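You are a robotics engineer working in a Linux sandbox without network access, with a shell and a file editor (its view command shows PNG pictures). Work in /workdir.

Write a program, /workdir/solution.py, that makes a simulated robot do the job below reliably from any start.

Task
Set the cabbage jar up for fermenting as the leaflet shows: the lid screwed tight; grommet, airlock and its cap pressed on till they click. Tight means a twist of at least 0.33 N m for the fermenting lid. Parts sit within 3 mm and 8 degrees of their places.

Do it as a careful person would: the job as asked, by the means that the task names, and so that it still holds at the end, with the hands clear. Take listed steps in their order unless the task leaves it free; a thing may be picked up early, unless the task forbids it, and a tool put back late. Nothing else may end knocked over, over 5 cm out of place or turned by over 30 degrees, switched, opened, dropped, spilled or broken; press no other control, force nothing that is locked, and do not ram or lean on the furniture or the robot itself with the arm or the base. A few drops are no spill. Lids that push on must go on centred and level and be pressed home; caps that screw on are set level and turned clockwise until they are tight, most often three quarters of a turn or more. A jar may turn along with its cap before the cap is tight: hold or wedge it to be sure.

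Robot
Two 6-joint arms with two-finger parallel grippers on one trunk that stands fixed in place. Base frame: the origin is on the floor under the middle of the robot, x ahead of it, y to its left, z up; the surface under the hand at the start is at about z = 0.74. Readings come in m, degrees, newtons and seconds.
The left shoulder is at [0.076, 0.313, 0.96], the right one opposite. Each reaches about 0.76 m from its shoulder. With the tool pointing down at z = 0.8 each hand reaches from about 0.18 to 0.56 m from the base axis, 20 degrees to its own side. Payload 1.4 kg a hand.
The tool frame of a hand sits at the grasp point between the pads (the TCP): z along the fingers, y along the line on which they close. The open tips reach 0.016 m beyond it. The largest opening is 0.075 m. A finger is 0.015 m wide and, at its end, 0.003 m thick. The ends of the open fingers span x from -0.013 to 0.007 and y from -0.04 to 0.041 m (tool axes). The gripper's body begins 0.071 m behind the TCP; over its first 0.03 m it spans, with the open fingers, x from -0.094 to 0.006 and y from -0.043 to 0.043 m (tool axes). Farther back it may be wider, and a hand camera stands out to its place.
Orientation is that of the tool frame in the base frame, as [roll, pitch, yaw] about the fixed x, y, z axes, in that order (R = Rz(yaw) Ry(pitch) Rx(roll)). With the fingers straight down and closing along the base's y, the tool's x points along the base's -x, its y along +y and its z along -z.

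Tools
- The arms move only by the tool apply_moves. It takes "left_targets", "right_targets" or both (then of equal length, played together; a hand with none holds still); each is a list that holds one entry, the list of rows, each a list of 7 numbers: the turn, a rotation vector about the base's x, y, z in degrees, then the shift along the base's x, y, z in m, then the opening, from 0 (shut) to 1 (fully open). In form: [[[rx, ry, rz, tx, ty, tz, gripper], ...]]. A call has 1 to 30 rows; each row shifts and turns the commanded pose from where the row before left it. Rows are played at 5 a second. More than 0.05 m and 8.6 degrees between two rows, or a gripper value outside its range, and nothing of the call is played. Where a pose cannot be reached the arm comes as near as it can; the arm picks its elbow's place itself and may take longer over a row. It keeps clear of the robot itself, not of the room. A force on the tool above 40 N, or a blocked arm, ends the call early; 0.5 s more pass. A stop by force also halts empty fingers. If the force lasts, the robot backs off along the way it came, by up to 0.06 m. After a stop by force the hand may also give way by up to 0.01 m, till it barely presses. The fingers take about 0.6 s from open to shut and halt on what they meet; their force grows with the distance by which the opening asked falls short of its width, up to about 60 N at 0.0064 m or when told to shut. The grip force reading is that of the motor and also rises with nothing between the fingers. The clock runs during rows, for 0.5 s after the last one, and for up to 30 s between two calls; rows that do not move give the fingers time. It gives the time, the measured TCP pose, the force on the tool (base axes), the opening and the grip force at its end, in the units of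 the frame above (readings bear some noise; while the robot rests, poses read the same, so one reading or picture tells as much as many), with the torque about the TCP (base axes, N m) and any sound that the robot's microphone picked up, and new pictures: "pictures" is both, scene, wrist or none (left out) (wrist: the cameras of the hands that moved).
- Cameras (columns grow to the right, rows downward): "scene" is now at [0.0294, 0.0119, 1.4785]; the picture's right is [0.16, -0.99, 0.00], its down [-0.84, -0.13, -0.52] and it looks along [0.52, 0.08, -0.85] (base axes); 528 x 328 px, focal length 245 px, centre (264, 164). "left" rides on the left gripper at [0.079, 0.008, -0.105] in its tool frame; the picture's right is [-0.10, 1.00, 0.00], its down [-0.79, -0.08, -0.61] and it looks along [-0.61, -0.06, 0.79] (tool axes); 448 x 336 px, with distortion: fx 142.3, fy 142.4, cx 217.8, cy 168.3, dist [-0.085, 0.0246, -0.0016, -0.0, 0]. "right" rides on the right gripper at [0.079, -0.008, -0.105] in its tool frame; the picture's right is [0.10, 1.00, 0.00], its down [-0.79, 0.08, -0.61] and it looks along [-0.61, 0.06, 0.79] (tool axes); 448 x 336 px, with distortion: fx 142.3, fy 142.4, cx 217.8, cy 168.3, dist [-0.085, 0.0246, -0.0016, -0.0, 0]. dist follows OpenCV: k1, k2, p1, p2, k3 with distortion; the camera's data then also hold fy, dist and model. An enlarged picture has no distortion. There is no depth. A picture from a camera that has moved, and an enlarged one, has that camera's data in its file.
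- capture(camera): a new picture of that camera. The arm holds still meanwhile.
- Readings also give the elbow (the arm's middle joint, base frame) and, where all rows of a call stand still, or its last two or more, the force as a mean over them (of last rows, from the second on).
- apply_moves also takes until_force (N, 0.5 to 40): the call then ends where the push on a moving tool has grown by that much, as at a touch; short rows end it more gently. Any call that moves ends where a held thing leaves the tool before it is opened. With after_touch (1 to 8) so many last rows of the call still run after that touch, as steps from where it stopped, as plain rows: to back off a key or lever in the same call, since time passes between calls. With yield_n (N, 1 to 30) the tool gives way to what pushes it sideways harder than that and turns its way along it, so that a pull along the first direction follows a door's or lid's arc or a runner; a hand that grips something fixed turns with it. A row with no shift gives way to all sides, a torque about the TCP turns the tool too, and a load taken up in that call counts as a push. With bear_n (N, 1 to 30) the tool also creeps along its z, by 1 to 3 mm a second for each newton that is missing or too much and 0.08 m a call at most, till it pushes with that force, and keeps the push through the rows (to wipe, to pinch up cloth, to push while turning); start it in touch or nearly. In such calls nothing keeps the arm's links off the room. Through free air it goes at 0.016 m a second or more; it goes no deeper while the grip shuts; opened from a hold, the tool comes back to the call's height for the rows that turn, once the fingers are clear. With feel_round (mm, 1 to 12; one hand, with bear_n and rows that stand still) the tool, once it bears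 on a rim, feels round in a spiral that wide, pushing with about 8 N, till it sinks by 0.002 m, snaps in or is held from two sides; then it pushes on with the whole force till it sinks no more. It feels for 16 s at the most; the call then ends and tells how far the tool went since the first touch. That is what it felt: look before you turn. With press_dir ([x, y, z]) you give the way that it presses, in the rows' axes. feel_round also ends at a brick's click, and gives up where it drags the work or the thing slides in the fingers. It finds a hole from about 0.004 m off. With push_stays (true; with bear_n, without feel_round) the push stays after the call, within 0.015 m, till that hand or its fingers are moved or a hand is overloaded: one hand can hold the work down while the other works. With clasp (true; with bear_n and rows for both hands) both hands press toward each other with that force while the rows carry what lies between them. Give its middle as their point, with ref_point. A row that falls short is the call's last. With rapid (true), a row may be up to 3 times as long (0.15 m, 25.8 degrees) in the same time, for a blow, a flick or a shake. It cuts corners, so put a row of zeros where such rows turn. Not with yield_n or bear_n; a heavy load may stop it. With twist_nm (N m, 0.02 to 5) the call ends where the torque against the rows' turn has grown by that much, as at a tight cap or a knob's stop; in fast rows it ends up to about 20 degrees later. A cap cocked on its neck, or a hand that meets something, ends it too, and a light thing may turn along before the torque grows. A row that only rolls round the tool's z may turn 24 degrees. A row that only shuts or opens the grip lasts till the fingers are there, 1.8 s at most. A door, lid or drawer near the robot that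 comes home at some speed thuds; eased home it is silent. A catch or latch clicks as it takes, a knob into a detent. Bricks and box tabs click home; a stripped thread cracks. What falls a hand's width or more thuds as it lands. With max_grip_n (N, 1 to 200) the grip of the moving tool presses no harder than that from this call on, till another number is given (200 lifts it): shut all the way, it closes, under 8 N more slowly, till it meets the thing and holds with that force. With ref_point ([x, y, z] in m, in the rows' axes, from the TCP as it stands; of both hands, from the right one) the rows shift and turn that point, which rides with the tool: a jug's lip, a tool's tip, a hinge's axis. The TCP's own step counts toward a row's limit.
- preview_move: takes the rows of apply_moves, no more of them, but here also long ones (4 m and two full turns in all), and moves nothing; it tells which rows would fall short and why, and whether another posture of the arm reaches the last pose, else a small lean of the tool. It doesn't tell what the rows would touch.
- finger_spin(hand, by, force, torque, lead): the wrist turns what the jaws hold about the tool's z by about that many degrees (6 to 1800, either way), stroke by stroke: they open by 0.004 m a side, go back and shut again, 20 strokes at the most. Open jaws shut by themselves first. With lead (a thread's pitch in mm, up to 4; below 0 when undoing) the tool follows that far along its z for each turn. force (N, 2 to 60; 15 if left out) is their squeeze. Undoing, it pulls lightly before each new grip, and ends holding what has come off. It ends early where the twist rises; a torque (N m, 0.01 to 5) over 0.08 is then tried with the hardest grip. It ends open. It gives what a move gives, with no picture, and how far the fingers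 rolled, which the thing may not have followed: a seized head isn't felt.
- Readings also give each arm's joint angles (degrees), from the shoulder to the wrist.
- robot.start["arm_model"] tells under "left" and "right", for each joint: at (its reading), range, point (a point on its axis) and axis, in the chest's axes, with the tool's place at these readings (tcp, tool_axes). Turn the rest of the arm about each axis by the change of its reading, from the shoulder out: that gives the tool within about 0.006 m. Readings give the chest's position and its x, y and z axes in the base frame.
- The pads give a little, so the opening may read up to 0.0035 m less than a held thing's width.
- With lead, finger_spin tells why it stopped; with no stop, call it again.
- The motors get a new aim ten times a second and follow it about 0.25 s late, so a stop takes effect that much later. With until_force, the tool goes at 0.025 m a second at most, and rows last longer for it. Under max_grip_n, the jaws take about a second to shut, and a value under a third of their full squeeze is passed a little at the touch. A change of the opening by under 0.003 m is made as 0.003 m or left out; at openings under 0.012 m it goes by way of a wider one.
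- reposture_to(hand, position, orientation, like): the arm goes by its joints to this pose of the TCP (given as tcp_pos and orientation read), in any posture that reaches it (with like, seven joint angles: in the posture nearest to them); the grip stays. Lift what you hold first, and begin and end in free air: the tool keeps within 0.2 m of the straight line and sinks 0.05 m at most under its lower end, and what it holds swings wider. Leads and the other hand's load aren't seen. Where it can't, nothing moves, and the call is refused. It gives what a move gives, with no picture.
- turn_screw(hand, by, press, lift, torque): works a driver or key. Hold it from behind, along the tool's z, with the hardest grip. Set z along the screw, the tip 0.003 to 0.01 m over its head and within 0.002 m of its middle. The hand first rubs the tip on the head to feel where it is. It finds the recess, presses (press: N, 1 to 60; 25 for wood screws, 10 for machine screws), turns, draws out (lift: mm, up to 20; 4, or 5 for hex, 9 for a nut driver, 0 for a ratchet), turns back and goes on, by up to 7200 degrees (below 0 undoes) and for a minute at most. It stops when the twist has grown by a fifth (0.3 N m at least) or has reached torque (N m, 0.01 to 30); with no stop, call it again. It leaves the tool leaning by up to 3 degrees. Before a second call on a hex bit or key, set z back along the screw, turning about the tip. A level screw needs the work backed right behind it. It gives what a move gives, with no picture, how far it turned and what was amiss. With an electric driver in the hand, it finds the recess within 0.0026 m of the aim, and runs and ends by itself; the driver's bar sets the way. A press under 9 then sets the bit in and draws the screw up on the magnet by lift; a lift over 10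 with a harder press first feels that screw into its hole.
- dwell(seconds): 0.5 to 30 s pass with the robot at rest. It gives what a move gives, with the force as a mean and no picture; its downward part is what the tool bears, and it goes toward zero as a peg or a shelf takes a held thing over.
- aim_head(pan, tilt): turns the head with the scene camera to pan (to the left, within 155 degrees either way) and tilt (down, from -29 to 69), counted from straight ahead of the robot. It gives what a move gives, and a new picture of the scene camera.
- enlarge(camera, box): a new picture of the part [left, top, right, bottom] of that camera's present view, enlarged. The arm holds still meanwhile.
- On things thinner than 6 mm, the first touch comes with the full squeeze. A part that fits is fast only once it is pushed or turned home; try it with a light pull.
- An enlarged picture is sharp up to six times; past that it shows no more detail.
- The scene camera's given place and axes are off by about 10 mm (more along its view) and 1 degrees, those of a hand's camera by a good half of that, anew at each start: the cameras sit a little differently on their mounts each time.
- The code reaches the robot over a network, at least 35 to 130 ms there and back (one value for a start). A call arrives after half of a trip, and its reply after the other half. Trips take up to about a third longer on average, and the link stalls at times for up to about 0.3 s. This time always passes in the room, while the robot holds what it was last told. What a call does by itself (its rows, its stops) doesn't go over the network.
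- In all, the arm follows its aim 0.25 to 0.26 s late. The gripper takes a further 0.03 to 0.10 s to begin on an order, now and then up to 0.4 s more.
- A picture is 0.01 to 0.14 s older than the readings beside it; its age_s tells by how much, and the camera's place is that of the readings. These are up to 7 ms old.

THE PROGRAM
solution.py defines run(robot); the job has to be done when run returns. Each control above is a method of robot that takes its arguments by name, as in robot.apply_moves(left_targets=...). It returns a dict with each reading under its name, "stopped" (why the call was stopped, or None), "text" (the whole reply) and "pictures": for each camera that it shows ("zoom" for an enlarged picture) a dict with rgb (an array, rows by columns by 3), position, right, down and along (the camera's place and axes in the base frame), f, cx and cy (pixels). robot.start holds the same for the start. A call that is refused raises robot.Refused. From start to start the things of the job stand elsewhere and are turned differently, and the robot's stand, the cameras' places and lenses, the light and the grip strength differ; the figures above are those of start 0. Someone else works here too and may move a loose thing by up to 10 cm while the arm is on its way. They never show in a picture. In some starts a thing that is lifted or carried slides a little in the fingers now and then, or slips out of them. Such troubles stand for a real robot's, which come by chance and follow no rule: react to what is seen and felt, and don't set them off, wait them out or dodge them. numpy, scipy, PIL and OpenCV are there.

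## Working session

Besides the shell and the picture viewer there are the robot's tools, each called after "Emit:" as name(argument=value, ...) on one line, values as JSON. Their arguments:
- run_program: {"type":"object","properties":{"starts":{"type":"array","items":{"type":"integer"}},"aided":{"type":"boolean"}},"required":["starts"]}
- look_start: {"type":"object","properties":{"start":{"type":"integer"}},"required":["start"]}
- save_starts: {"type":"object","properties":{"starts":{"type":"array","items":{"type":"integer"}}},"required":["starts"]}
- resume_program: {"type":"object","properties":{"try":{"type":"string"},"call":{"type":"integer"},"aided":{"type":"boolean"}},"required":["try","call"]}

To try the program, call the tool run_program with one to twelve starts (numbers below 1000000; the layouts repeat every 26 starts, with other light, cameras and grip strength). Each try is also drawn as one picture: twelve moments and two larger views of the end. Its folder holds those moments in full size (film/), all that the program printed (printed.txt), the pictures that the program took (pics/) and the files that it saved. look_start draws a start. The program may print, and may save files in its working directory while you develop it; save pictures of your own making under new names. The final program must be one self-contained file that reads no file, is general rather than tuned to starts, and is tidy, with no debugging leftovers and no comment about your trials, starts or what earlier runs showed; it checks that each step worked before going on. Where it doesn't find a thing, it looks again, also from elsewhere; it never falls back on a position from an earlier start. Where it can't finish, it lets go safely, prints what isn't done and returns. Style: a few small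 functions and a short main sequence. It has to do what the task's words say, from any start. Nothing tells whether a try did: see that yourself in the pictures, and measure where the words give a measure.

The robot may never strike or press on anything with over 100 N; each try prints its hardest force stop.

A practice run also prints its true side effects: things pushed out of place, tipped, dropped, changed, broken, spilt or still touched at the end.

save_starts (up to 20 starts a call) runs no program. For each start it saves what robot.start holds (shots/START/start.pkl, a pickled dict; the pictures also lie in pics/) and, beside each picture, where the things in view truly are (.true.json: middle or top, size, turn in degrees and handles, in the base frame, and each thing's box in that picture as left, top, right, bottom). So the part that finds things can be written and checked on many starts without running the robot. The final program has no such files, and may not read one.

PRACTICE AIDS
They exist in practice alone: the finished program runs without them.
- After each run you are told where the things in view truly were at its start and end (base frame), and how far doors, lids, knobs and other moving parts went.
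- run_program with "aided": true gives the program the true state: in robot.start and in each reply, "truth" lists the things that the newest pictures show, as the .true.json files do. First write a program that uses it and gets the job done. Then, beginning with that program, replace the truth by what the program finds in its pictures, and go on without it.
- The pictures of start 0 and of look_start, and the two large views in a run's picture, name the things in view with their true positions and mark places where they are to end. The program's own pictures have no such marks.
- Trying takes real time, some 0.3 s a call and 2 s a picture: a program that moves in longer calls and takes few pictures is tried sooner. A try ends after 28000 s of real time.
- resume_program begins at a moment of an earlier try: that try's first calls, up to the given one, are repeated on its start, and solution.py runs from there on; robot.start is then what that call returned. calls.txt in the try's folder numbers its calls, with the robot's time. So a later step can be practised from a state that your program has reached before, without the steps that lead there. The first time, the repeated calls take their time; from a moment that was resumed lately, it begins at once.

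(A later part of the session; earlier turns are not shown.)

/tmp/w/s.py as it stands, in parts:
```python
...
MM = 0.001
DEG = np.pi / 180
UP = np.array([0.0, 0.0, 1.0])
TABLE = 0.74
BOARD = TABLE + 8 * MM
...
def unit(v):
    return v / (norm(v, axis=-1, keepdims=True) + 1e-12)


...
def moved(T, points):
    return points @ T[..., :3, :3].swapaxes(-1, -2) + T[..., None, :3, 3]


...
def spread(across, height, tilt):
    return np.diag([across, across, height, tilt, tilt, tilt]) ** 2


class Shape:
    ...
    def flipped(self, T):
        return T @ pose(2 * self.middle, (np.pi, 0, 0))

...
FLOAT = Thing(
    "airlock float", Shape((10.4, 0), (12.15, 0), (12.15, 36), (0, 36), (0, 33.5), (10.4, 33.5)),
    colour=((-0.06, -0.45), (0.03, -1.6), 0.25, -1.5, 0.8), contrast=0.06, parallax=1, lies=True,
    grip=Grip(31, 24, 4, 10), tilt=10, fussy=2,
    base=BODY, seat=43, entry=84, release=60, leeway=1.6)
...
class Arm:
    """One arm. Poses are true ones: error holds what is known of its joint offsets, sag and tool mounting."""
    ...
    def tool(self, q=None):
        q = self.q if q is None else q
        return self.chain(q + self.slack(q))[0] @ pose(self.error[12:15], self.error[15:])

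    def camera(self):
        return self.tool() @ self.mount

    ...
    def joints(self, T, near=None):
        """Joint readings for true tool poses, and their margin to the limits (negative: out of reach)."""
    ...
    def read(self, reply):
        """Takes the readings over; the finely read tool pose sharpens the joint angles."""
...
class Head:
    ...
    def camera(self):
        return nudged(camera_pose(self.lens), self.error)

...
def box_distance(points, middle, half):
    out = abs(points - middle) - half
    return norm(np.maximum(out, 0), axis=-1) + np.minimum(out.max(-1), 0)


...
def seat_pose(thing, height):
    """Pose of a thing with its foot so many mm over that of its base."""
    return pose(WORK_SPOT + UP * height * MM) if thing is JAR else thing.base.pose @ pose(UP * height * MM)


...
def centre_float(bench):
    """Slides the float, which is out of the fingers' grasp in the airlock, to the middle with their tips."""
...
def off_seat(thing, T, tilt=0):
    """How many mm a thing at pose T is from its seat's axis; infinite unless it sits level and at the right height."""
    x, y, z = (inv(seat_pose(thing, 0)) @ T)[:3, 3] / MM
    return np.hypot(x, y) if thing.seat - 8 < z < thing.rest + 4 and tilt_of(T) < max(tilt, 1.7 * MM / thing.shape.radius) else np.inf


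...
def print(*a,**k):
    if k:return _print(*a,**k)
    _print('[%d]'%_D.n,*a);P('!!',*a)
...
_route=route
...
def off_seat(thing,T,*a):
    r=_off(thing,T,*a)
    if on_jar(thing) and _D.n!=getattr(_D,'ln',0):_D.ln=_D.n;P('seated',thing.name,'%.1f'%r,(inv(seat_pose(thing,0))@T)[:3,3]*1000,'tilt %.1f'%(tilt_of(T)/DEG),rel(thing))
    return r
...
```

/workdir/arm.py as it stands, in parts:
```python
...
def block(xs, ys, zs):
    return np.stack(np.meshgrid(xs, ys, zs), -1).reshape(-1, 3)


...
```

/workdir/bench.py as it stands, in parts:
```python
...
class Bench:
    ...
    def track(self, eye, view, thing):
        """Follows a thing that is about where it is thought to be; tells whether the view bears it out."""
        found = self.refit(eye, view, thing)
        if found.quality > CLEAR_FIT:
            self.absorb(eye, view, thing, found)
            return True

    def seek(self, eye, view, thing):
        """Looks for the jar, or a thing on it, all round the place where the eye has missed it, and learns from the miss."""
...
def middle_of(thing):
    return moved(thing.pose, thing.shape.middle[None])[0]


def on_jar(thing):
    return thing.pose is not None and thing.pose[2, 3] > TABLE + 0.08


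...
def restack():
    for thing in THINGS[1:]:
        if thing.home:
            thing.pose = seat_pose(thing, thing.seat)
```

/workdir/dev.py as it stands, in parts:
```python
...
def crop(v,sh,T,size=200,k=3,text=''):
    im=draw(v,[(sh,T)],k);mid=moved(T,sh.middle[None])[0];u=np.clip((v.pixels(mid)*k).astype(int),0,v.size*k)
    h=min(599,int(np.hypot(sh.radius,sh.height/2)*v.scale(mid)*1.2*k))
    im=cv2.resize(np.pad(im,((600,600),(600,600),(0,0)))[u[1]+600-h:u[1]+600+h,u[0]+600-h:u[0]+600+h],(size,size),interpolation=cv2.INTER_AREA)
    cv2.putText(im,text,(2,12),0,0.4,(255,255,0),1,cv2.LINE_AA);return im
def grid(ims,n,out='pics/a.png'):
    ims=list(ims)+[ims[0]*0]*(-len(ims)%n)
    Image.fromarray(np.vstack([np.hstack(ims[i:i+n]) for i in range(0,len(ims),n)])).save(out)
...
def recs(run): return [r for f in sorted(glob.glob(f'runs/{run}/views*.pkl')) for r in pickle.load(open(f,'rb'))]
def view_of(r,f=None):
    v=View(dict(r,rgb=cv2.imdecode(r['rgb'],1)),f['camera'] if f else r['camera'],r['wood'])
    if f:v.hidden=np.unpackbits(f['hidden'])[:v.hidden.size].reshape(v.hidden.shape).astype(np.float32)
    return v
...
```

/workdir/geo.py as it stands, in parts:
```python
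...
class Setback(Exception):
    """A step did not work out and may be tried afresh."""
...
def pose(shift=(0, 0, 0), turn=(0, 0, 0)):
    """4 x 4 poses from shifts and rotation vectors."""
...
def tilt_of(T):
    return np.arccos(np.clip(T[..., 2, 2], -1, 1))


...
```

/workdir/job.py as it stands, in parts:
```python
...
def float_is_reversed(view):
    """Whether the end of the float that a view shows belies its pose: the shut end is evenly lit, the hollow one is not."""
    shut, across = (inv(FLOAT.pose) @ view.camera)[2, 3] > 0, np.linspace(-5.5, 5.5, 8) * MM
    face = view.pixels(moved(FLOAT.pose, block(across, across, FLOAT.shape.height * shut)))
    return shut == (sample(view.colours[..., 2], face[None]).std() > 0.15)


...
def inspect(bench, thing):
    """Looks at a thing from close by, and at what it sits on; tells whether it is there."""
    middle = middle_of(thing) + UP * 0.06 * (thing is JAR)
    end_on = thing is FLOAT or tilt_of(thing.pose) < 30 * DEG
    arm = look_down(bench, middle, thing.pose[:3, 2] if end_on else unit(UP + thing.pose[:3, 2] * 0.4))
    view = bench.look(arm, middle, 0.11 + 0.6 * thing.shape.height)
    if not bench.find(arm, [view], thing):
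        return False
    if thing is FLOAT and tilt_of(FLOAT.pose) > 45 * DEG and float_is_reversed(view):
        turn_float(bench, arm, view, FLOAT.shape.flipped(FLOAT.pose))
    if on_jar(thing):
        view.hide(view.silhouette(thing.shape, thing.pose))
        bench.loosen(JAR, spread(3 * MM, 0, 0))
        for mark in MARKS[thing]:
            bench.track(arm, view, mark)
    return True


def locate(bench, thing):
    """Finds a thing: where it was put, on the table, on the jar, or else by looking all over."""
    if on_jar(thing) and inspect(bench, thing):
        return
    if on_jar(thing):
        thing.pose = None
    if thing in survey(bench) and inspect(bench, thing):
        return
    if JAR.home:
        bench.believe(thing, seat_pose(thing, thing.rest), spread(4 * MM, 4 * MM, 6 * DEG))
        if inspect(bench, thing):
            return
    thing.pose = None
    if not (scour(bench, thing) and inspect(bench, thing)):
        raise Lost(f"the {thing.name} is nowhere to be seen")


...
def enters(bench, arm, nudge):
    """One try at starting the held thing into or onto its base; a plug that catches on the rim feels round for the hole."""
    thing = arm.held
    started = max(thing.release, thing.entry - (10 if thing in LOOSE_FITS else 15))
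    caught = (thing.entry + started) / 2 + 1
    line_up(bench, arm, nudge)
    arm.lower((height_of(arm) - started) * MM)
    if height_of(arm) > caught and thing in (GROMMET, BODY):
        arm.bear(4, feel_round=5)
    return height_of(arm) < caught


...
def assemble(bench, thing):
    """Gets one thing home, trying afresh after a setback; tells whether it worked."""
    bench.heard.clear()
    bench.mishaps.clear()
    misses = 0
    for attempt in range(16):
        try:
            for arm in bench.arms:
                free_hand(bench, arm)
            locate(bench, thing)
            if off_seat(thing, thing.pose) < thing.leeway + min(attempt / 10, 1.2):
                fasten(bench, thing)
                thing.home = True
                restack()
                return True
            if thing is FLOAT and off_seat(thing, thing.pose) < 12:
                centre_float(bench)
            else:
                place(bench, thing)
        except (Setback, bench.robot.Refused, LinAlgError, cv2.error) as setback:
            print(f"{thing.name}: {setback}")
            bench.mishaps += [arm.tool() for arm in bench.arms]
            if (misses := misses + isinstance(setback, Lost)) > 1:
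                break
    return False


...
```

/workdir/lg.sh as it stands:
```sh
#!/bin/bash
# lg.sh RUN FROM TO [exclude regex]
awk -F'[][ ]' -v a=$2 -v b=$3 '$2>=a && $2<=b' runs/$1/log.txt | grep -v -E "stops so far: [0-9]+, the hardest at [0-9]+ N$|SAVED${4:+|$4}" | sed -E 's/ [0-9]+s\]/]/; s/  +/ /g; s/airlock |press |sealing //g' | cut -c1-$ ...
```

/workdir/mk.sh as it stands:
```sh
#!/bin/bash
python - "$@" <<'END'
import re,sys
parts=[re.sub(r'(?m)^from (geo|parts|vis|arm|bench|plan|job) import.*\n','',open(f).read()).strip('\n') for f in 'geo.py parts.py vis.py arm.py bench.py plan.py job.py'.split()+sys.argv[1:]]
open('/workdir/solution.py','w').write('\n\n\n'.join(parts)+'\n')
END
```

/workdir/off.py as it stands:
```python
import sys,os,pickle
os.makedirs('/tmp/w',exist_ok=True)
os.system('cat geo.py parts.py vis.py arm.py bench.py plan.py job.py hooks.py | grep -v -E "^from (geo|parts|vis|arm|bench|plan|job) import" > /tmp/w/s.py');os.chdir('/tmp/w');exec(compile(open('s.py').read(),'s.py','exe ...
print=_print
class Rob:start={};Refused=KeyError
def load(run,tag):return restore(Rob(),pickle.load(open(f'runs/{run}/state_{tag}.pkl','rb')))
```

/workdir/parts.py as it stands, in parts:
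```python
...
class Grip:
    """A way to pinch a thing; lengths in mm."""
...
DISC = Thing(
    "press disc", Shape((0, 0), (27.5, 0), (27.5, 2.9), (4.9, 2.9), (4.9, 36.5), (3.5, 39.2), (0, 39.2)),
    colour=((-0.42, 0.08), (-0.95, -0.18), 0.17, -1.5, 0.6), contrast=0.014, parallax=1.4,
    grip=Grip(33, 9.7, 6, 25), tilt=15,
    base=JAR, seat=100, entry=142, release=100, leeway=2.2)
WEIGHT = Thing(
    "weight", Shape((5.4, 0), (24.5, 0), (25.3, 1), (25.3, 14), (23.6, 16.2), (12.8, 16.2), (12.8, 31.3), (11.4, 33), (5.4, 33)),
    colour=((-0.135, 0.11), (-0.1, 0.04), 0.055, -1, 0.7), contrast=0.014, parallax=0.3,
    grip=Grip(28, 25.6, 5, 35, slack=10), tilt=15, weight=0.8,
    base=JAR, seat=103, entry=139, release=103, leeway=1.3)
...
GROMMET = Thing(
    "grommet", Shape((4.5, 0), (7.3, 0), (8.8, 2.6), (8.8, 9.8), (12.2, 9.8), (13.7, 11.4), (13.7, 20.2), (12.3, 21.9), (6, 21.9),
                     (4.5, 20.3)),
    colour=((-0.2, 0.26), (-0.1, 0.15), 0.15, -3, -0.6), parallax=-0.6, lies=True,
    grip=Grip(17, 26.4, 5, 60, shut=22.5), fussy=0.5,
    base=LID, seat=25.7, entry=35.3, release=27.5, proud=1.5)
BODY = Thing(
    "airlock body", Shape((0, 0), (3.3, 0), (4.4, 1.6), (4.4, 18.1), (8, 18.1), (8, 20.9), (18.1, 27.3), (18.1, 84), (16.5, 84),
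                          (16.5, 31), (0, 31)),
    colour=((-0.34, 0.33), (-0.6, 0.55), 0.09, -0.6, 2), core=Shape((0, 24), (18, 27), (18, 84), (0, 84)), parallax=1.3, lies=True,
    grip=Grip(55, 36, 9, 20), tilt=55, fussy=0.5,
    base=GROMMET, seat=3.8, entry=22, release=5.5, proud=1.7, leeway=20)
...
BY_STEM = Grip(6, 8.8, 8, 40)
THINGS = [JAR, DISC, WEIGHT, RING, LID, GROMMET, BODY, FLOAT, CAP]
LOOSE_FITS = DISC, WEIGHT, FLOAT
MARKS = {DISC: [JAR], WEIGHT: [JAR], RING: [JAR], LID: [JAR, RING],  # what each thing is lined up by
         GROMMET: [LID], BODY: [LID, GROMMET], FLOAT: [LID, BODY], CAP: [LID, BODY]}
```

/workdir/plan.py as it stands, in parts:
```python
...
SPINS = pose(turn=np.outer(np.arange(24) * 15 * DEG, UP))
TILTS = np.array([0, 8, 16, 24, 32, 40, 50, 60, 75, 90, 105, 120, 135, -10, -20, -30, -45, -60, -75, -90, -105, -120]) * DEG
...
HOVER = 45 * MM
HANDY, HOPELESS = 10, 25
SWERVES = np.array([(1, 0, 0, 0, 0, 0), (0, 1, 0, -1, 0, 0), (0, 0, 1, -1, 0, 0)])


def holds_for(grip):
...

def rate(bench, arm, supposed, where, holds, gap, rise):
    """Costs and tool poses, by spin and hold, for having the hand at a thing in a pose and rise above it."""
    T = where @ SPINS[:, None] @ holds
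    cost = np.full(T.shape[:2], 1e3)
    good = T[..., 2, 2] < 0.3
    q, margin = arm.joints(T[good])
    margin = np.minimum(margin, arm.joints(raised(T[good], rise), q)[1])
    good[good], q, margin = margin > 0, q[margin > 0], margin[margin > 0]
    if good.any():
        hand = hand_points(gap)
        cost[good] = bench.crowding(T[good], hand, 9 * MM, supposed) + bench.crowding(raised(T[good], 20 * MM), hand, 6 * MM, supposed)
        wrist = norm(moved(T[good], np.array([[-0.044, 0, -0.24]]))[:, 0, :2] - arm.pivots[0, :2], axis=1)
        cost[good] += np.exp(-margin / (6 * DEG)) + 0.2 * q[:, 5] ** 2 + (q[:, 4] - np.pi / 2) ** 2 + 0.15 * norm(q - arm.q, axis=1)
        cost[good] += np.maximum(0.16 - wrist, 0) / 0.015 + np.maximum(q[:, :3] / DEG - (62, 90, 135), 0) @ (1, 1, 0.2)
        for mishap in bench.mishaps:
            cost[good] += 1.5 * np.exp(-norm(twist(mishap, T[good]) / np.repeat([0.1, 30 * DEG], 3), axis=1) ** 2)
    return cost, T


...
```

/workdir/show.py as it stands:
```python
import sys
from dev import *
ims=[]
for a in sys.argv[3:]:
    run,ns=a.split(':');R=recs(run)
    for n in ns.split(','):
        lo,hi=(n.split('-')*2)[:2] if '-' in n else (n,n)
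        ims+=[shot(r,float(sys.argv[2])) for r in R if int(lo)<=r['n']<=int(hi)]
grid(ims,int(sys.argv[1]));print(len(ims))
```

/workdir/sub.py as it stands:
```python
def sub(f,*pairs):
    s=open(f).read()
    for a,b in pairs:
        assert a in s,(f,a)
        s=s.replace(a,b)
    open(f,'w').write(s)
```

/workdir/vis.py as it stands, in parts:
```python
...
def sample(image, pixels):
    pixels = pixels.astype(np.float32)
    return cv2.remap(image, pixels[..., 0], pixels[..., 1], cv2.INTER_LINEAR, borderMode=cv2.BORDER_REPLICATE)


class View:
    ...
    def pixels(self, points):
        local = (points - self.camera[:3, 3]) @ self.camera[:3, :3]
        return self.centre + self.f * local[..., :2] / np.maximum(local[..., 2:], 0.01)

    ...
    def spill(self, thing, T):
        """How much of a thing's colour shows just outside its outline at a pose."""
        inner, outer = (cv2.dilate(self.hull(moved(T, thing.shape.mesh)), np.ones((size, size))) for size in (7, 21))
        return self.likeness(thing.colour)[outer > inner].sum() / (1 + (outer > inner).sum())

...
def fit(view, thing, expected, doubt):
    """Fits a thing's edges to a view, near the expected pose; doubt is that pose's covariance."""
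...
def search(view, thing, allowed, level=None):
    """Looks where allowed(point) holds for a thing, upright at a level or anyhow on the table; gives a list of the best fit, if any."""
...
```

View /workdir/pics/a.png

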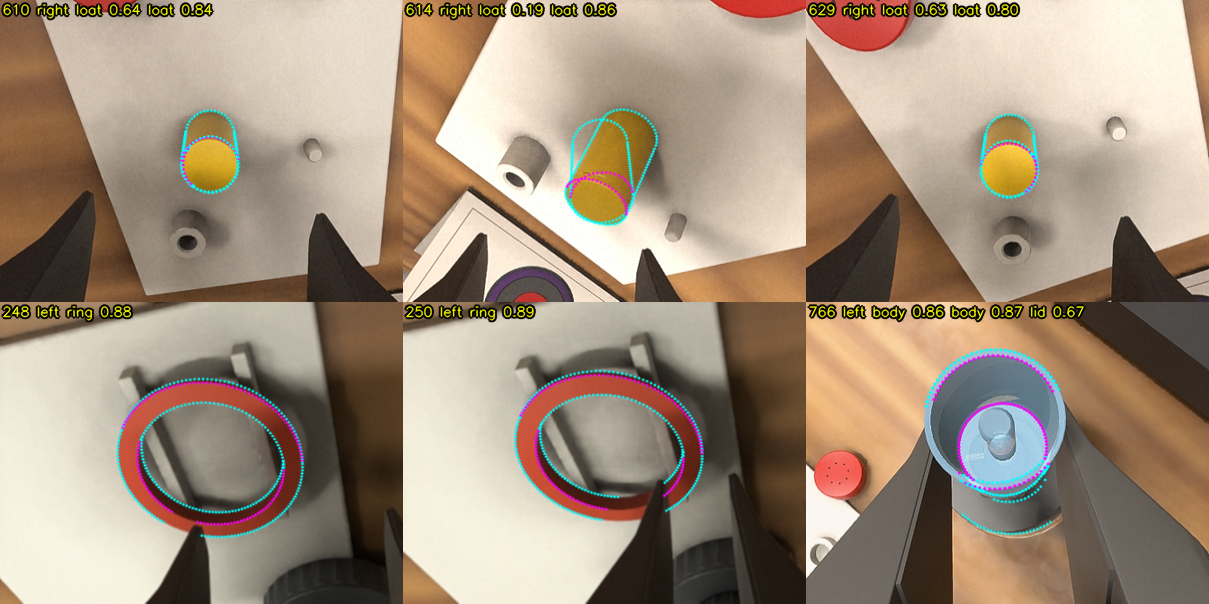

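```bash
cd /workdir; cat > t46.py <<'E'
from dev import *
R={r['n']:r for r in recs('041_start44')};ims=[]
for n in(610,629,650,669):
    r=R[n]
    for f in r['fits']:
        v=view_of(r,f);T=f['pose'];e=(inv(T)@v.camera)[:3,3]
        print(n,f['kind'],'q %.2f'%f['q'],T[:3,2],T[:3,3]*1000,'eye',e*1000,'angle %.0f'%(np.arccos(unit(e-UP*.018)[2])/DEG),v.camera[:3,3])
        ims.append(crop(v,FLOAT.shape,T,200,3,'%d %.2f'%(n,f['q'])))
grid(ims,4)
E
python t46.py
```

```text
610 fit q 0.64 [-0.02  0.01  1.  ] [ 500.18 -136.47  746.43] eye [ 67.74 -16.51 197.68] angle 21 [ 0.43 -0.12  0.94]
610 search q 0.84 [-0.4   0.17  0.9 ] [ 517.17 -142.53  741.96] eye [-13.68   9.98 220.  ] angle 5 [ 0.43 -0.12  0.94]
629 fit q 0.63 [0.   0.01 1.  ] [ 500.12 -138.76  744.91] eye [ 66.54 -36.05 197.02] angle 23 [ 0.43 -0.1   0.94]
629 search q 0.80 [-0.42  0.12  0.9 ] [ 516.75 -143.42  743.72] eye [ -8.47 -13.94 218.21] angle 5 [ 0.43 -0.1   0.94]
650 fit q 0.66 [0. 0. 1.] [ 503.68 -136.35  752.28] eye [-75.25  11.46 188.24] angle 24 [ 0.43 -0.12  0.94]
650 search q 0.82 [-0.43  0.17  0.89] [ 520.61 -142.28  751.87] eye [-14.03   9.49 209.97] angle 5 [ 0.43 -0.12  0.94]
669 fit q 0.69 [0.01 0.   1.  ] [ 499.84 -137.44  747.63] eye [-74.99  15.02 191.21] angle 24 [ 0.43 -0.12  0.94]
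669 search q 0.70 [0.02 0.   1.  ] [ 499.89 -137.41  747.2 ] eye [-50.51 -59.21 191.11] angle 24 [ 0.43 -0.12  0.94]
```

View /workdir/pics/a.png

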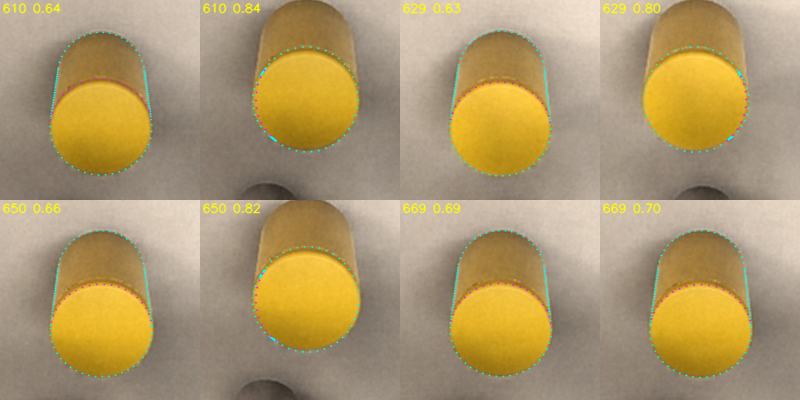

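```bash
cd /workdir; cat > t46.py <<'E'
from dev import *
R={r['n']:r for r in recs('041_start44')};ims=[]
for n in(610,629,650):
    r=R[n]
    for f in r['fits']:
        v=view_of(r,f);T=f['pose'];g=fit(v,FLOAT,T,spread(.3*MM,.3*MM,.3*DEG))
        print(n,'q %.2f ev %.1f spill %.2f'%(g.quality,g.evidence,v.spill(FLOAT,T)))
    T=r['fits'][0]['pose'];e=unit((inv(T)@v.camera)[:3,3]*(1,1,0))
    print([sample(v.colours,v.pixels(moved(T,(e*.012+UP*h)[None]))[None])[0,0] for h in(.003,.01,.02,.03)])
E
python t46.py; cat t41.py | head -40; cat t21.py
```

```text
610 q 0.65 ev 24.3 spill 0.00
610 q 0.84 ev 32.0 spill 0.15
[array([-0.03, -0.2 , -0.01], dtype=float32), array([-0.02, -0.24,  0.1 ], dtype=float32), array([-0.02, -0.3 ,  0.11], dtype=float32), array([-0.01, -0.34,  0.12], dtype=float32)]
629 q 0.63 ev 22.8 spill 0.00
629 q 0.82 ev 30.5 spill 0.15
[array([-0.03, -0.17,  0.04], dtype=float32), array([-0.02, -0.22,  0.15], dtype=float32), array([-0.02, -0.28,  0.16], dtype=float32), array([-0.01, -0.34,  0.16], dtype=float32)]
650 q 0.67 ev 27.3 spill 0.00
650 q 0.83 ev 32.6 spill 0.16
[array([-0.03, -0.2 ,  0.01], dtype=float32), array([-0.02, -0.25,  0.11], dtype=float32), array([-0.02, -0.31,  0.1 ], dtype=float32), array([ 0.  , -0.4 ,  0.09], dtype=float32)]
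import sys,glob
from off import *
import dev,pickle
from multiprocessing import Pool
cv2.setNumThreads(1)
BY={t.name:t for t in THINGS}
def one(run):
    out=[];R=dev.recs(run)
    for r in R[::2]:
        for t,(p,h) in zip(THINGS,r['things']):t.pose,t.home=p,h
        for f in r['fits']:
            if f['kind']!='fit' or f['q']<0.3:continue
            v=View(dict(r,rgb=cv2.imdecode(r['rgb'],1)),f['camera'],r['wood']);v.hidden=np.unpackbits(f['hidden'])[:v.hidden.size].reshape(v.hidden.shape).astype(np.float32)
            g=fit(v,BY[f['name']],f['expected'],f['doubt']);out.append((f['name'],r['side']=='scene',f['q'],g.quality,norm((g.pose-f['pose'])[:3,3])*1000,run,r['n']))
    return out
with Pool(4) as p:O=sum(p.map(one,[f.split('/')[1] for f in sorted(glob.glob('runs/03[57]_*/log.txt'))]),[])
for n in BY:
    for sc in(0,1):
        A=np.array([o[2:5] for o in O if o[0]==n and o[1]==sc and max(o[2],o[3])>0.5])
        print(n,sc,len(A),'old',np.percentile(A[:,0],[0,3,50])*100,'new',np.percentile(A[:,1],[0,3,50])*100,'shift',np.percentile(A[:,2],[50,97]))
print([o for o in O if o[2]-o[3]>0.2 and o[3]<0.5 and not o[1]][:8])
from off import *
import time as _tm,off
off.Arm.is_barred=lambda s,T,r:False
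for run,tag,th in (('035_start40','float',FLOAT),('032_start5','float',FLOAT),('037_start24','float',FLOAT),('037_start17','float',FLOAT),('037_start24','grommet',GROMMET),('037_start25','grommet',GROMMET),('037_start16','grommet',GROMMET)):
  for fl in range(1+(th is FLOAT)):
    b=load(run,tag)
    if fl:th.pose=th.shape.flipped(th.pose)
    pts=moved(th.pose,th.shape.points);th.pose=raised(th.pose,-(pts[:,2]-b.floor(pts)).min())
    t=_tm.time();o=sorted([o for arm in b.arms for o in routes(b,arm,th,th.grip)],key=lambda o:o[0].min());c,arm,T,g,sp=o[0];T=T[np.unravel_index(c.argmin(),c.shape)]
    h=inv(th.pose)@T;print(run,th.name,'axis',th.pose[:3,2],'cost %.1f'%c.min(),arm.side,'tilt %.0f'%np.degrees(np.arctan2(-h[2,0],-h[2,2])),None if sp is None else 'spare tilt %.0f'%(tilt_of(sp)/DEG),'%.0fs'%(_tm.time()-t))
```

```bash
cd /workdir; for s in 50 31; do grep -E "seated airlock float|## airlock cap|drag|route airlock float" runs/041_start$s/log.txt | sed -E 's/ [0-9]+s\]/]/; s/  +/ /g; s/airlock |press |sealing //g'| tail -7 | cut -c1-150; done; n=$(grep "## airlock cap" runs/041_start50/log.txt | sed -E 's/\[([0-9]+).*/\1/'); m=$(grep "## airlock cap" runs/041_start31/log.txt | sed -E 's/\[([0-9]+).*/\1/');k=$(grep "## airlock cap" runs/041_start42/log.txt | sed -E 's/\[([0-9]+).*/\1/'); python show.py 3 0.9 041_start50:$n 041_start31:$m 041_start42:$k; W=170 ./lg.sh 041_start50 $n $n
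```

```text
[681] route float right tilt 16 grip 31 4 q [56.5 11.1 83.4 66.5 90.9 10.0] spare None 1.9s
[691] seated float inf [-0.9 1.7 75.6] tilt 1.0 TRUE rel [-2.0 0.0] foot 234 tilt 180
[718] seated float inf [ 4.6 7.8 67.7] tilt 2.7 TRUE rel [2.0 2.0] foot 235 tilt 170
[740] route float left tilt 24 grip 31 4 q [ 60.2 62.6 54.5 51.1 69.1 -57.1] spare None 3.3s
[797] route float left tilt 16 grip 31 4 q [ 23.2 14.4 138.4 32.2 74.6 -97.8] spare None 17.5s
[848] seated float 1.3 [-1.0 0.8 44.0] tilt 3.6 TRUE rel [-3.0 1.0] foot 234 tilt 180
[848] ## cap disc [-1.0 0.0] foot 100 tilt 0 weight [-1.0 1.0] foot 104 tilt 0 jar [0.258, -0.005, 0.811]
[596] route float right tilt 105 grip 31 4 q [ 25.1 62.6 65.3 12.2 109.2 17.2] spare [ 0.7 -0.7 0.0] 37.6s
[636] route float right tilt -90 grip 31 4 q [ 20.3 24.6 130.7 25.4 90.1 65.2] spare [-0.7 0.7 0.0] 43.0s
[737] route float right tilt 90 grip 31 4 q [ 37.9 20.8 137.7 23.3 89.0 -97.4] spare [0.7 0.7 0.0] 84.4s
[770] route float left tilt -60 grip 31 4 q [ 57.9 66.2 52.1 51.7 59.8 -75.2] spare [0.2 0.2 1.0] 32.5s
[808] route float left tilt 16 grip 31 4 q [ 29.7 15.8 135.1 23.6 108.3 71.2] spare None 1.7s
[872] seated float 0.5 [ 0.2 0.4 43.6] tilt 2.7 TRUE rel [-1.0 2.0] foot 234 tilt 180
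[872] ## cap disc [1.0 0.0] foot 100 tilt 0 weight [0.0 0.0] foot 104 tilt 0 jar [0.262, -0.009, 0.811]
3
[848] see right float q 0.87 step 1.5 err [ 9.0 -6.3 -32.1] tilt 3.6/180
[848] seated float 1.3 [-1.0 0.8 44.0] tilt 3.6 TRUE rel [-3.0 1.0] foot 234 tilt 180
[848] ## cap disc [-1.0 0.0] foot 100 tilt 0 weight [-1.0 1.0] foot 104 tilt 0 jar [0.258, -0.005, 0.811]
```

View /workdir/pics/a.png

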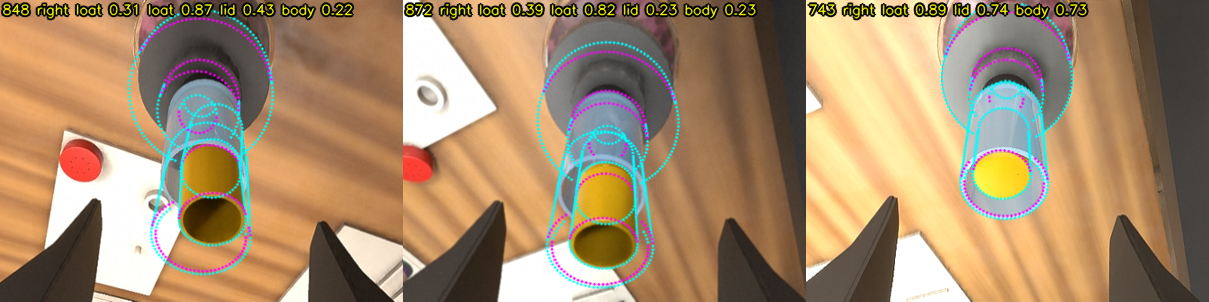

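```bash
cd /workdir; cat > t47.py <<'E'
import glob,re,collections
C=collections.Counter()
for f in sorted(glob.glob('runs/0[34]*_start*/log.txt')):
    if f[5:8]<'033':continue
    L=open(f).read().split('\n');by=collections.defaultdict(list)
    for l in L:
        m=re.match(r'\[(\d+)',l)
        if m:by[int(m[1])].append(l)
    for n,ls in by.items():
        s=[l for l in ls if 'seated' in l];see=[l for l in ls if ' see ' in l]
        if s and see:
            name=re.search(r'seated (\D+?) (inf|\d)',s[0])[1];C[name,len(see)]+=1
            if len(see)==1:print(f[5:16],s[0][:130])
print(sorted(C.items()))
E
python t47.py
```

```text
034_start14 [526 909s] seated airlock body 9.7 [-6.7 -7.0  4.4] tilt 1.5 TRUE rel [0.0 0.0] foot 160 tilt 0
037_start25 [311 564s] seated sealing ring 38.9 [ 38.7  -3.9 135.1] tilt 1.8 TRUE rel [0.0 0.0] foot 137 tilt 0
041_start31 [872 1428s] seated airlock float 0.5 [ 0.2  0.4 43.6] tilt 2.7 TRUE rel [-1.0  2.0] foot 234 tilt 180
041_start50 [848 1512s] seated airlock float 1.3 [-1.0  0.8 44.0] tilt 3.6 TRUE rel [-3.0  1.0] foot 234 tilt 180
[(('airlock body', 1), 1), (('airlock body', 2), 22), (('airlock body', 3), 8), (('airlock cap', 3), 27), (('airlock float', 1), 2), (('airlock float', 3), 47), (('grommet', 2), 35), (('lid', 2), 38), (('press disc', 2), 41), (('sealing ring', 1), 1), (('sealing ring', 2), 37), (('weight', 2), 46)]
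```

```bash
cd /workdir; mkdir -p bak041; cp geo.py parts.py vis.py arm.py bench.py plan.py job.py bak041/; sed -n 1,75p geo.py; cat > e10.py <<'E'
from sub import sub
sub('job.py',
('''    """Whether the end of the float that a view shows belies its pose: the shut end is evenly lit, the hollow one is not."""
    shut, across = (inv(FLOAT.pose) @ view.camera)[2, 3] > 0, np.linspace(-5.5, 5.5, 8) * MM
    face = view.pixels(moved(FLOAT.pose, block(across, across, FLOAT.shape.height * shut)))
    return shut == (sample(view.colours[..., 2], face[None]).std() > 0.15)
''','''    """Whether an end of the float that faces the camera belies its pose: the hollow end is dark within a lighter rim."""
    facing = unit(view.camera[:3, 3] - middle_of(FLOAT)) @ FLOAT.pose[:3, 2]
    circles = np.multiply.outer((2, 4, 6, 8, 10, 10.7, 11.3), SPINS[:, :3, 0]) * MM + UP * FLOAT.shape.height * (facing > 0)
    light = sample(view.colours[..., 2], view.pixels(moved(FLOAT.pose, circles)))
    hollow = np.median(light[4:].max(0)) - 1.5 * np.percentile(light[:4], 30) > 1
    return facing > 0.3 if hollow else facing < -0.6
'''),
('''    if thing is FLOAT and tilt_of(FLOAT.pose) > 45 * DEG and float_is_reversed(view):''','''    if thing is FLOAT and float_is_reversed(view):'''),
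('''        for mark in MARKS[thing]:
            bench.track(arm, view, mark)
    return True
''','''        if not [mark for mark in MARKS[thing] if bench.track(arm, view, mark)]:
            bench.seek(arm, view, MARKS[thing][0])
            raise Setback("the jar is not where it was")
    return True
'''),
('a plug that catches on the rim feels round for the hole','a close fit that catches on the rim feels round for its place'),
('thing in (GROMMET, BODY):\n        arm.bear','thing not in LOOSE_FITS:\n        arm.bear'),
('''            locate(bench, thing)
            if off_seat''','''            if thing is WEIGHT and attempt and not on_jar(thing) and not assemble(bench, DISC):
                break
            locate(bench, thing)
            if off_seat'''),
('''    bench.heard.clear()
    bench.mishaps.clear()
    misses = 0
''','''    thing.home, misses = False, 0
    bench.heard.clear()
'''),
('''                thing.home = True
                restack()
''','''                thing.home = True
                restack()
'''),
)
E
```

```text
"""Sets the cabbage jar up for fermenting, in the order of the leaflet."""
import re
from contextlib import suppress
from dataclasses import dataclass, replace
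from functools import lru_cache

import cv2
import numpy as np
from numpy.linalg import LinAlgError, inv, norm, solve
from scipy.spatial.transform import Rotation

MM = 0.001
DEG = np.pi / 180
UP = np.array([0.0, 0.0, 1.0])
TABLE = 0.74
BOARD = TABLE + 8 * MM
RANDOM = np.random.default_rng(0)


class Setback(Exception):
    """A step did not work out and may be tried afresh."""


class Lost(Setback):
    """A thing cannot be found."""


# ---------------------------------------------------------------- geometry

def unit(v):
    return v / (norm(v, axis=-1, keepdims=True) + 1e-12)


def pose(shift=(0, 0, 0), turn=(0, 0, 0)):
    """4 x 4 poses from shifts and rotation vectors."""
    shift, turn = np.broadcast_arrays(np.array(shift, float), np.array(turn, float))
    T = np.zeros(shift.shape[:-1] + (4, 4))
    T[..., :3, :3] = Rotation.from_rotvec(np.array(turn).reshape(-1, 3)).as_matrix().reshape(T[..., :3, :3].shape)
    T[..., :3, 3], T[..., 3, 3] = shift, 1
    return T


def twist(A, B):
    """Shift and turn, in base axes, that take pose A to pose B."""
    R = B[..., :3, :3] @ A[..., :3, :3].swapaxes(-1, -2)
    turn = Rotation.from_matrix(R.reshape(-1, 3, 3)).as_rotvec().reshape(R.shape[:-1])
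    return np.concatenate([B[..., :3, 3] - A[..., :3, 3], turn], -1)


def nudged(T, change):
    result = pose(turn=change[3:]) @ T
    result[:3, 3] = T[:3, 3] + change[:3]
    return result


def lever(offset):
    """Carries a twist from one point of a body to another."""
    A = np.eye(6)
    A[:3, 3:] = np.cross(offset, np.eye(3))
    return A


def moved(T, points):
    return points @ T[..., :3, :3].swapaxes(-1, -2) + T[..., None, :3, 3]


def raised(T, height):
    return pose(UP * height) @ T


def leaning(tilt, heading):
    """Turn that leans the z axis by tilt toward heading."""
    return pose(turn=np.multiply.outer(heading, UP)) @ pose(turn=np.multiply.outer(tilt, [0, 1, 0]))
```

```bash
cd /workdir; python - <<'E'
s=open('e10.py').read()
s=s[:s.index("('''            locate(bench, thing)")]+'''(\'\'\'                centre_float(bench)
            else:
\'\'\',\'\'\'                centre_float(bench)
            elif thing is WEIGHT and attempt and not on_jar(thing) and not assemble(bench, DISC):
                break
            else:
\'\'\'),
(\'\'\'    bench.heard.clear()
    bench.mishaps.clear()
    misses = 0
\'\'\',\'\'\'    thing.home, misses = False, 0
    bench.heard.clear()
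\'\'\'),
('off_seat(thing, thing.pose) < 12:\\n        return put','off_seat(thing, thing.pose) < 22:\\n        return put'),
(\'\'\'    if not all(assemble(bench, thing) for thing in THINGS):
        print("Not done:", ", ".join(thing.name for thing in THINGS if not thing.home))
\'\'\',\'\'\'    for thing in THINGS:
        bench.mishaps.clear()
        if not assemble(bench, thing):
            print("Not done:", ", ".join(part.name for part in THINGS if not part.home))
            break
\'\'\'),
)
sub('parts.py',
("    core: Shape = None ","    makeshift: Grip = None    # another grip, for turning it over\\n    core: Shape = None "),
("grip=Grip(33, 9.7, 6, 25), tilt=15,","grip=Grip(33, 9.7, 6, 25), tilt=15, fussy=2,"),
("slack=10), tilt=15, weight","slack=10), tilt=12, fussy=3, weight"),
("grip=Grip(55, 36, 9, 20), tilt","grip=Grip(55, 36, 9, 20), makeshift=Grip(6, 8.8, 8, 40), tilt"),
("grip=Grip(31, 24, 4, 10), tilt","grip=Grip(31, 24, 4, 10), makeshift=Grip(8, 24, 4, 10), tilt"),
("BY_STEM = Grip(6, 8.8, 8, 40)\\n",""),
)
sub('plan.py',
("+ [BY_STEM] * (thing is BODY)","+ [thing.makeshift] * bool(thing.makeshift)"),
("1.5 * (TILTS < -5 * DEG)","3 * (TILTS < -5 * DEG)"),
)
sub('vis.py',
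("            fits.append(fit(view, thing, T, A @ doubt @ A.T))\\n","""            fits.append(fit(view, thing, T, A @ doubt @ A.T))
            if 22 * DEG < tilt_of(fits[-1].pose) < 50 * DEG:  # things seldom rest like that
                fits[-1].evidence *= 0.7
"""))
'''
open('e10.py','w').write(s)
E
python e10.py; cat > t48.py <<'E'
from off import *
import dev,collections
O=pickle.load(open('/tmp/floats.pkl','rb'));lab={(r['run'],r['n']):r for r in pickle.load(open('/tmp/frows.pkl','rb'))};C=collections.Counter()
for o in O:
    l=lab.get((o['run'],o['n']))
    if not l or l['held']:continue
    r=o['r'];f=max([f for f in r['fits'] if f['name']=='airlock float'],key=lambda f:f['q']);v=dev.view_of(r,f)
    hollow=l['tilt']>160 or(20<l['tilt']<160 and l['diff']>0.33)
    for T in(f['pose'],FLOAT.shape.flipped(f['pose'])):
        FLOAT.pose=T;facing=unit(v.camera[:3,3]-middle_of(FLOAT))@T[:3,2];wrong=hollow==(facing>0)
        C['lying' if 20<l['tilt']<160 else 'stand',bool(abs(facing)>.6),'wrong' if wrong else 'right',bool(float_is_reversed(v))]+=1
for k in sorted(C):print(k,C[k])
import off,time as tm
off.Arm.is_barred=lambda s,T,r:False
for where in('table','jar','board'):
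    b=load('041_start50','float');T=FLOAT.shape.flipped({'table':pose((0.3,-0.18,TABLE)),'jar':seat_pose(FLOAT,75),'board':pose((0.5,-0.14,BOARD))}[where]);FLOAT.pose=T
    for i in range(4):
        t=tm.time();arm,T,g,sp=off._route(b,FLOAT);h=inv(FLOAT.pose)@T
        print(where,arm.side,g.height,'tilt %.0f'%np.degrees(np.arctan2(-h[2,0],-h[2,2])),arm.joints(T)[0]/DEG,None if sp is None else sp[:3,2],'%.0fs'%(tm.time()-t))
        if sp is None:break
        FLOAT.pose=sp
E
python t48.py
```

```text
('lying', False, 'right', False) 42
('lying', False, 'wrong', False) 24
('lying', False, 'wrong', True) 18
('lying', True, 'right', False) 74
('lying', True, 'wrong', True) 74
('stand', False, 'right', False) 6
('stand', False, 'wrong', False) 6
('stand', True, 'right', False) 254
('stand', True, 'wrong', True) 254
table right 8 tilt 135 [  3.26  52.36 101.20  59.58  57.73  36.06] [ 0.71 -0.71  0.00] 21s
table right 31 tilt 60 [  5.40  43.69 110.03  45.76  66.62  43.82] [0.17 0.17 0.97] 20s
table right 31 tilt 16 [ 31.05  22.12 125.64  28.13  91.92  -2.17] None 1s
jar right 8 tilt -120 [ 53.64 -24.91 136.16   6.94  81.42  -4.91] [-0.71  0.71  0.00] 58s
jar right 31 tilt -45 [ 52.29  25.09 137.25  22.17 133.61  97.01] [0.00 0.00 1.00] 20s
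jar right 31 tilt 16 [ 26.33  15.37 135.24  25.39  72.24 -80.89] None 1s
board right 8 tilt 135 [ 2.74 69.93 58.13 64.22 45.49 69.93] [ 0.71 -0.71  0.00] 10s
board right 31 tilt 60 [  5.40  43.69 110.03  45.76  66.62  43.82] [0.17 0.17 0.97] 18s
board right 31 tilt 16 [ 31.05  22.12 125.64  28.13  91.92  -2.17] None 1s
```

```bash
cd /workdir; cat > t49.py <<'E'
from off import *
import glob,re
b=load('041_start50','float');A={'l':b.arms[0],'r':b.arms[1]}
for a in b.arms:a.error*=0
def W(side,q):
    T=A[side].tool(np.radians(q));w=moved(T,np.array([[-0.044,0,-0.24]]))[0];return np.r_[w[0],w[1]*A[side].sense,w[2]]*1000
B=set()
for f in glob.glob('runs/0[34]*/log.txt'):
    for l in open(f):
        m=re.search(r'barred (\w)\w+ \[(.*)\]',l)
        if m:B.add((m[1],tuple(np.round(np.array(m[2].split(),float)))))
P_=np.array([W(*x) for x in B]);print(len(B));print(np.unique(np.round(P_/5)*5,axis=0).tolist())
G=[]
for f in glob.glob('runs/041*/lags.txt'):
    for l in open(f):
        t=l.split();G.append(W(t[1],np.array(t[3:9],float)))
G=np.array(G);G=G[(G[:,0]<230)&(G[:,1]<170)];print(np.unique(np.round(G/15)*15,axis=0).astype(int).tolist())
E
python t49.py
```

```text
21
[[90.0, 135.0, 915.0], [105.0, 75.0, 905.0], [115.0, 80.0, 920.0], [145.0, 25.0, 910.0], [150.0, 30.0, 920.0], [170.0, 60.0, 950.0], [175.0, 65.0, 1015.0], [175.0, 80.0, 960.0], [180.0, 55.0, 945.0], [180.0, 55.0, 960.0], [180.0, 60.0, 1015.0], [185.0, 65.0, 955.0], [190.0, 55.0, 1015.0], [195.0, 60.0, 955.0], [200.0, 90.0, 1040.0], [205.0, 115.0, 980.0], [210.0, 85.0, 1035.0], [215.0, 40.0, 955.0], [230.0, 105.0, 985.0], [240.0, 105.0, 985.0], [280.0, 130.0, 1010.0]]
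[[135, 120, 1065], [135, 120, 1080], [135, 120, 1095], [135, 120, 1110], [150, 120, 1080], [165, 105, 1110], [165, 105, 1125], [165, 120, 1095], [165, 120, 1110], [180, 90, 1125], [180, 90, 1140], [180, 90, 1155], [195, 45, 1155], [195, 60, 1170], [195, 90, 1170], [195, 105, 1170], [210, 15, 1185], [210, 45, 1125], [210, 45, 1140], [210, 45, 1155], [210, 45, 1185], [210, 45, 1200], [210, 60, 1125], [210, 60, 1155], [210, 60, 1170], [210, 60, 1290], [210, 75, 1245], [210, 90, 1155], [210, 90, 1200], [225, -15, 1230], [225, -15, 1290], [225, 0, 1185], [225, 0, 1245], [225, 0, 1260], [225, 15, 1125], [225, 15, 1140], [225, 15, 1155], [225, 15, 1170], [225, 15, 1185], [225, 15, 1245], [225, 15, 1260], [225, 15, 1275], [225, 15, 1290], [225, 30, 1125], [225, 30, 1170], [225, 30, 1185], [225, 30, 1245], [225, 30, 1260], [225, 30, 1275], [225, 30, 1290], [225, 30, 1305], [225, 45, 1170], [225, 45, 1185], [225, 45, 1215], [225, 45, 1260], [225, 45, 1275], [225, 45, 1290], [225, 60, 1170], [225, 60, 1185], [225, 60, 1200], [225, 60, 1245], [225, 60, 1260], [225, 75, 1230], [225, 75, 1260], [225, 75, 1320], [225, 90, 1035], [225, 90, 1155], [225, 90, 1170], [225, 90, 1245], [225, 105, 1155], [225, 105, 1185], [225, 105, 1200], [225, 120, 1155], [225, 120, 1170]]
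```

```bash
cd /workdir; cat > e11.py <<'E'
from sub import sub
sub('plan.py',
('''        wrist = norm(moved(T[good], np.array([[-0.044, 0, -0.24]]))[:, 0, :2] - arm.pivots[0, :2], axis=1)
        cost[good] += np.exp(-margin / (6 * DEG)) + 0.2 * q[:, 5] ** 2 + (q[:, 4] - np.pi / 2) ** 2 + 0.15 * norm(q - arm.q, axis=1)
        cost[good] += np.maximum(0.16 - wrist, 0) / 0.015 + np.maximum(q[:, :3] / DEG - (62, 90, 135), 0) @ (1, 1, 0.2)
''','''        cost[good] += np.exp(-margin / (6 * DEG)) + strain(arm, T[good], q) + 0.15 * norm(q - arm.q, axis=1)
'''),
('''def rate(bench''','''def strain(arm, T, q):
    """Cost of postures: a twisted wrist, a wrist near the shoulder's axis or the trunk, an arm folded or swung far in."""
    wrist = moved(T, WRIST[None])[:, 0]
    gaps = np.c_[norm(wrist[:, :2] - arm.pivots[0, :2], axis=1), box_distance(wrist, *TRUNK)]
    cramp = np.maximum((0.16, 0.125) - gaps, 0) @ (67, 100) + np.maximum(q[:, :3] / DEG - (62, 90, 135), 0) @ (1, 1, 0.2)
    return cramp + 0.2 * q[:, 5] ** 2 + (q[:, 4] - np.pi / 2) ** 2


def rate(bench'''),
('HANDY, HOPELESS = 10, 25\n','HANDY, HOPELESS = 10, 25\nWRIST = np.array([-44, 0, -240]) * MM\nTRUNK = (0, 0, 0.5), (0.12, 0.08, 0.48)\n'))
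E
python e11.py; python t21.py; sed -i 's/^O=pickle.load.*/O=[];C={}/' t48.py; python t48.py; ./mk.sh hooks.py; python -c "import solution"; rm -f log.txt lags.txt
```

```text
035_start40 airlock float axis [ 0.1 -1.0  0.0] cost 7.3 right tilt -45 spare tilt 0 10s
035_start40 airlock float axis [-0.1  1.0 -0.0] cost 8.8 right tilt -60 spare tilt 14 20s
032_start5 airlock float axis [0.9 0.0 0.5] cost 9.8 right tilt 105 spare tilt 90 10s
032_start5 airlock float axis [-0.9 -0.0 -0.5] cost 10.8 right tilt -90 spare tilt 90 10s
037_start24 airlock float axis [ 0.8 -0.6 -0.0] cost 12.2 right tilt 120 spare tilt 90 11s
037_start24 airlock float axis [-0.8  0.6  0.0] cost 8.0 right tilt -60 spare tilt 14 12s
037_start17 airlock float axis [-0.0 -1.0  0.0] cost 7.9 right tilt -45 spare tilt 0 21s
037_start17 airlock float axis [ 0.0  1.0 -0.0] cost 8.4 left tilt -60 spare tilt 14 22s
037_start24 grommet axis [-0.2  0.9  0.5] cost 4.6 left tilt 32 None 8s
037_start25 grommet axis [0.0 0.0 1.0] cost 1.6 right tilt 8 None 1s
037_start16 grommet axis [-0.0 -0.0  1.0] cost 2.9 right tilt 32 None 1s
table right 8 tilt 135 [  3.26  52.36 101.20  59.58  57.73  36.06] [0.71 0.71 0.00] 23s
table right 31 tilt 60 [ 34.54  55.89  85.69  66.55  94.32 -11.54] [0.17 0.17 0.97] 20s
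table right 31 tilt 16 [ 31.05  22.12 125.64  28.13  91.92  -2.17] None 1s
jar right 8 tilt 105 [ 25.80  24.57 108.01  66.35  14.87  68.18] [1.00 0.00 0.00] 60s
jar right 31 tilt 60 [19.29 54.84 87.79 64.85 79.78 14.50] [0.17 0.17 0.97] 20s
jar right 31 tilt 16 [ 31.05  22.12 125.64  28.13  91.92  -2.17] None 1s
board right 8 tilt 135 [ 2.74 69.93 58.13 64.22 45.49 69.93] [0.71 0.71 0.00] 12s
board right 31 tilt 60 [ 34.54  55.89  85.69  66.55  94.32 -11.54] [0.17 0.17 0.97] 22s
board right 31 tilt 16 [ 31.05  22.12 125.64  28.13  91.92  -2.17] None 1s
```

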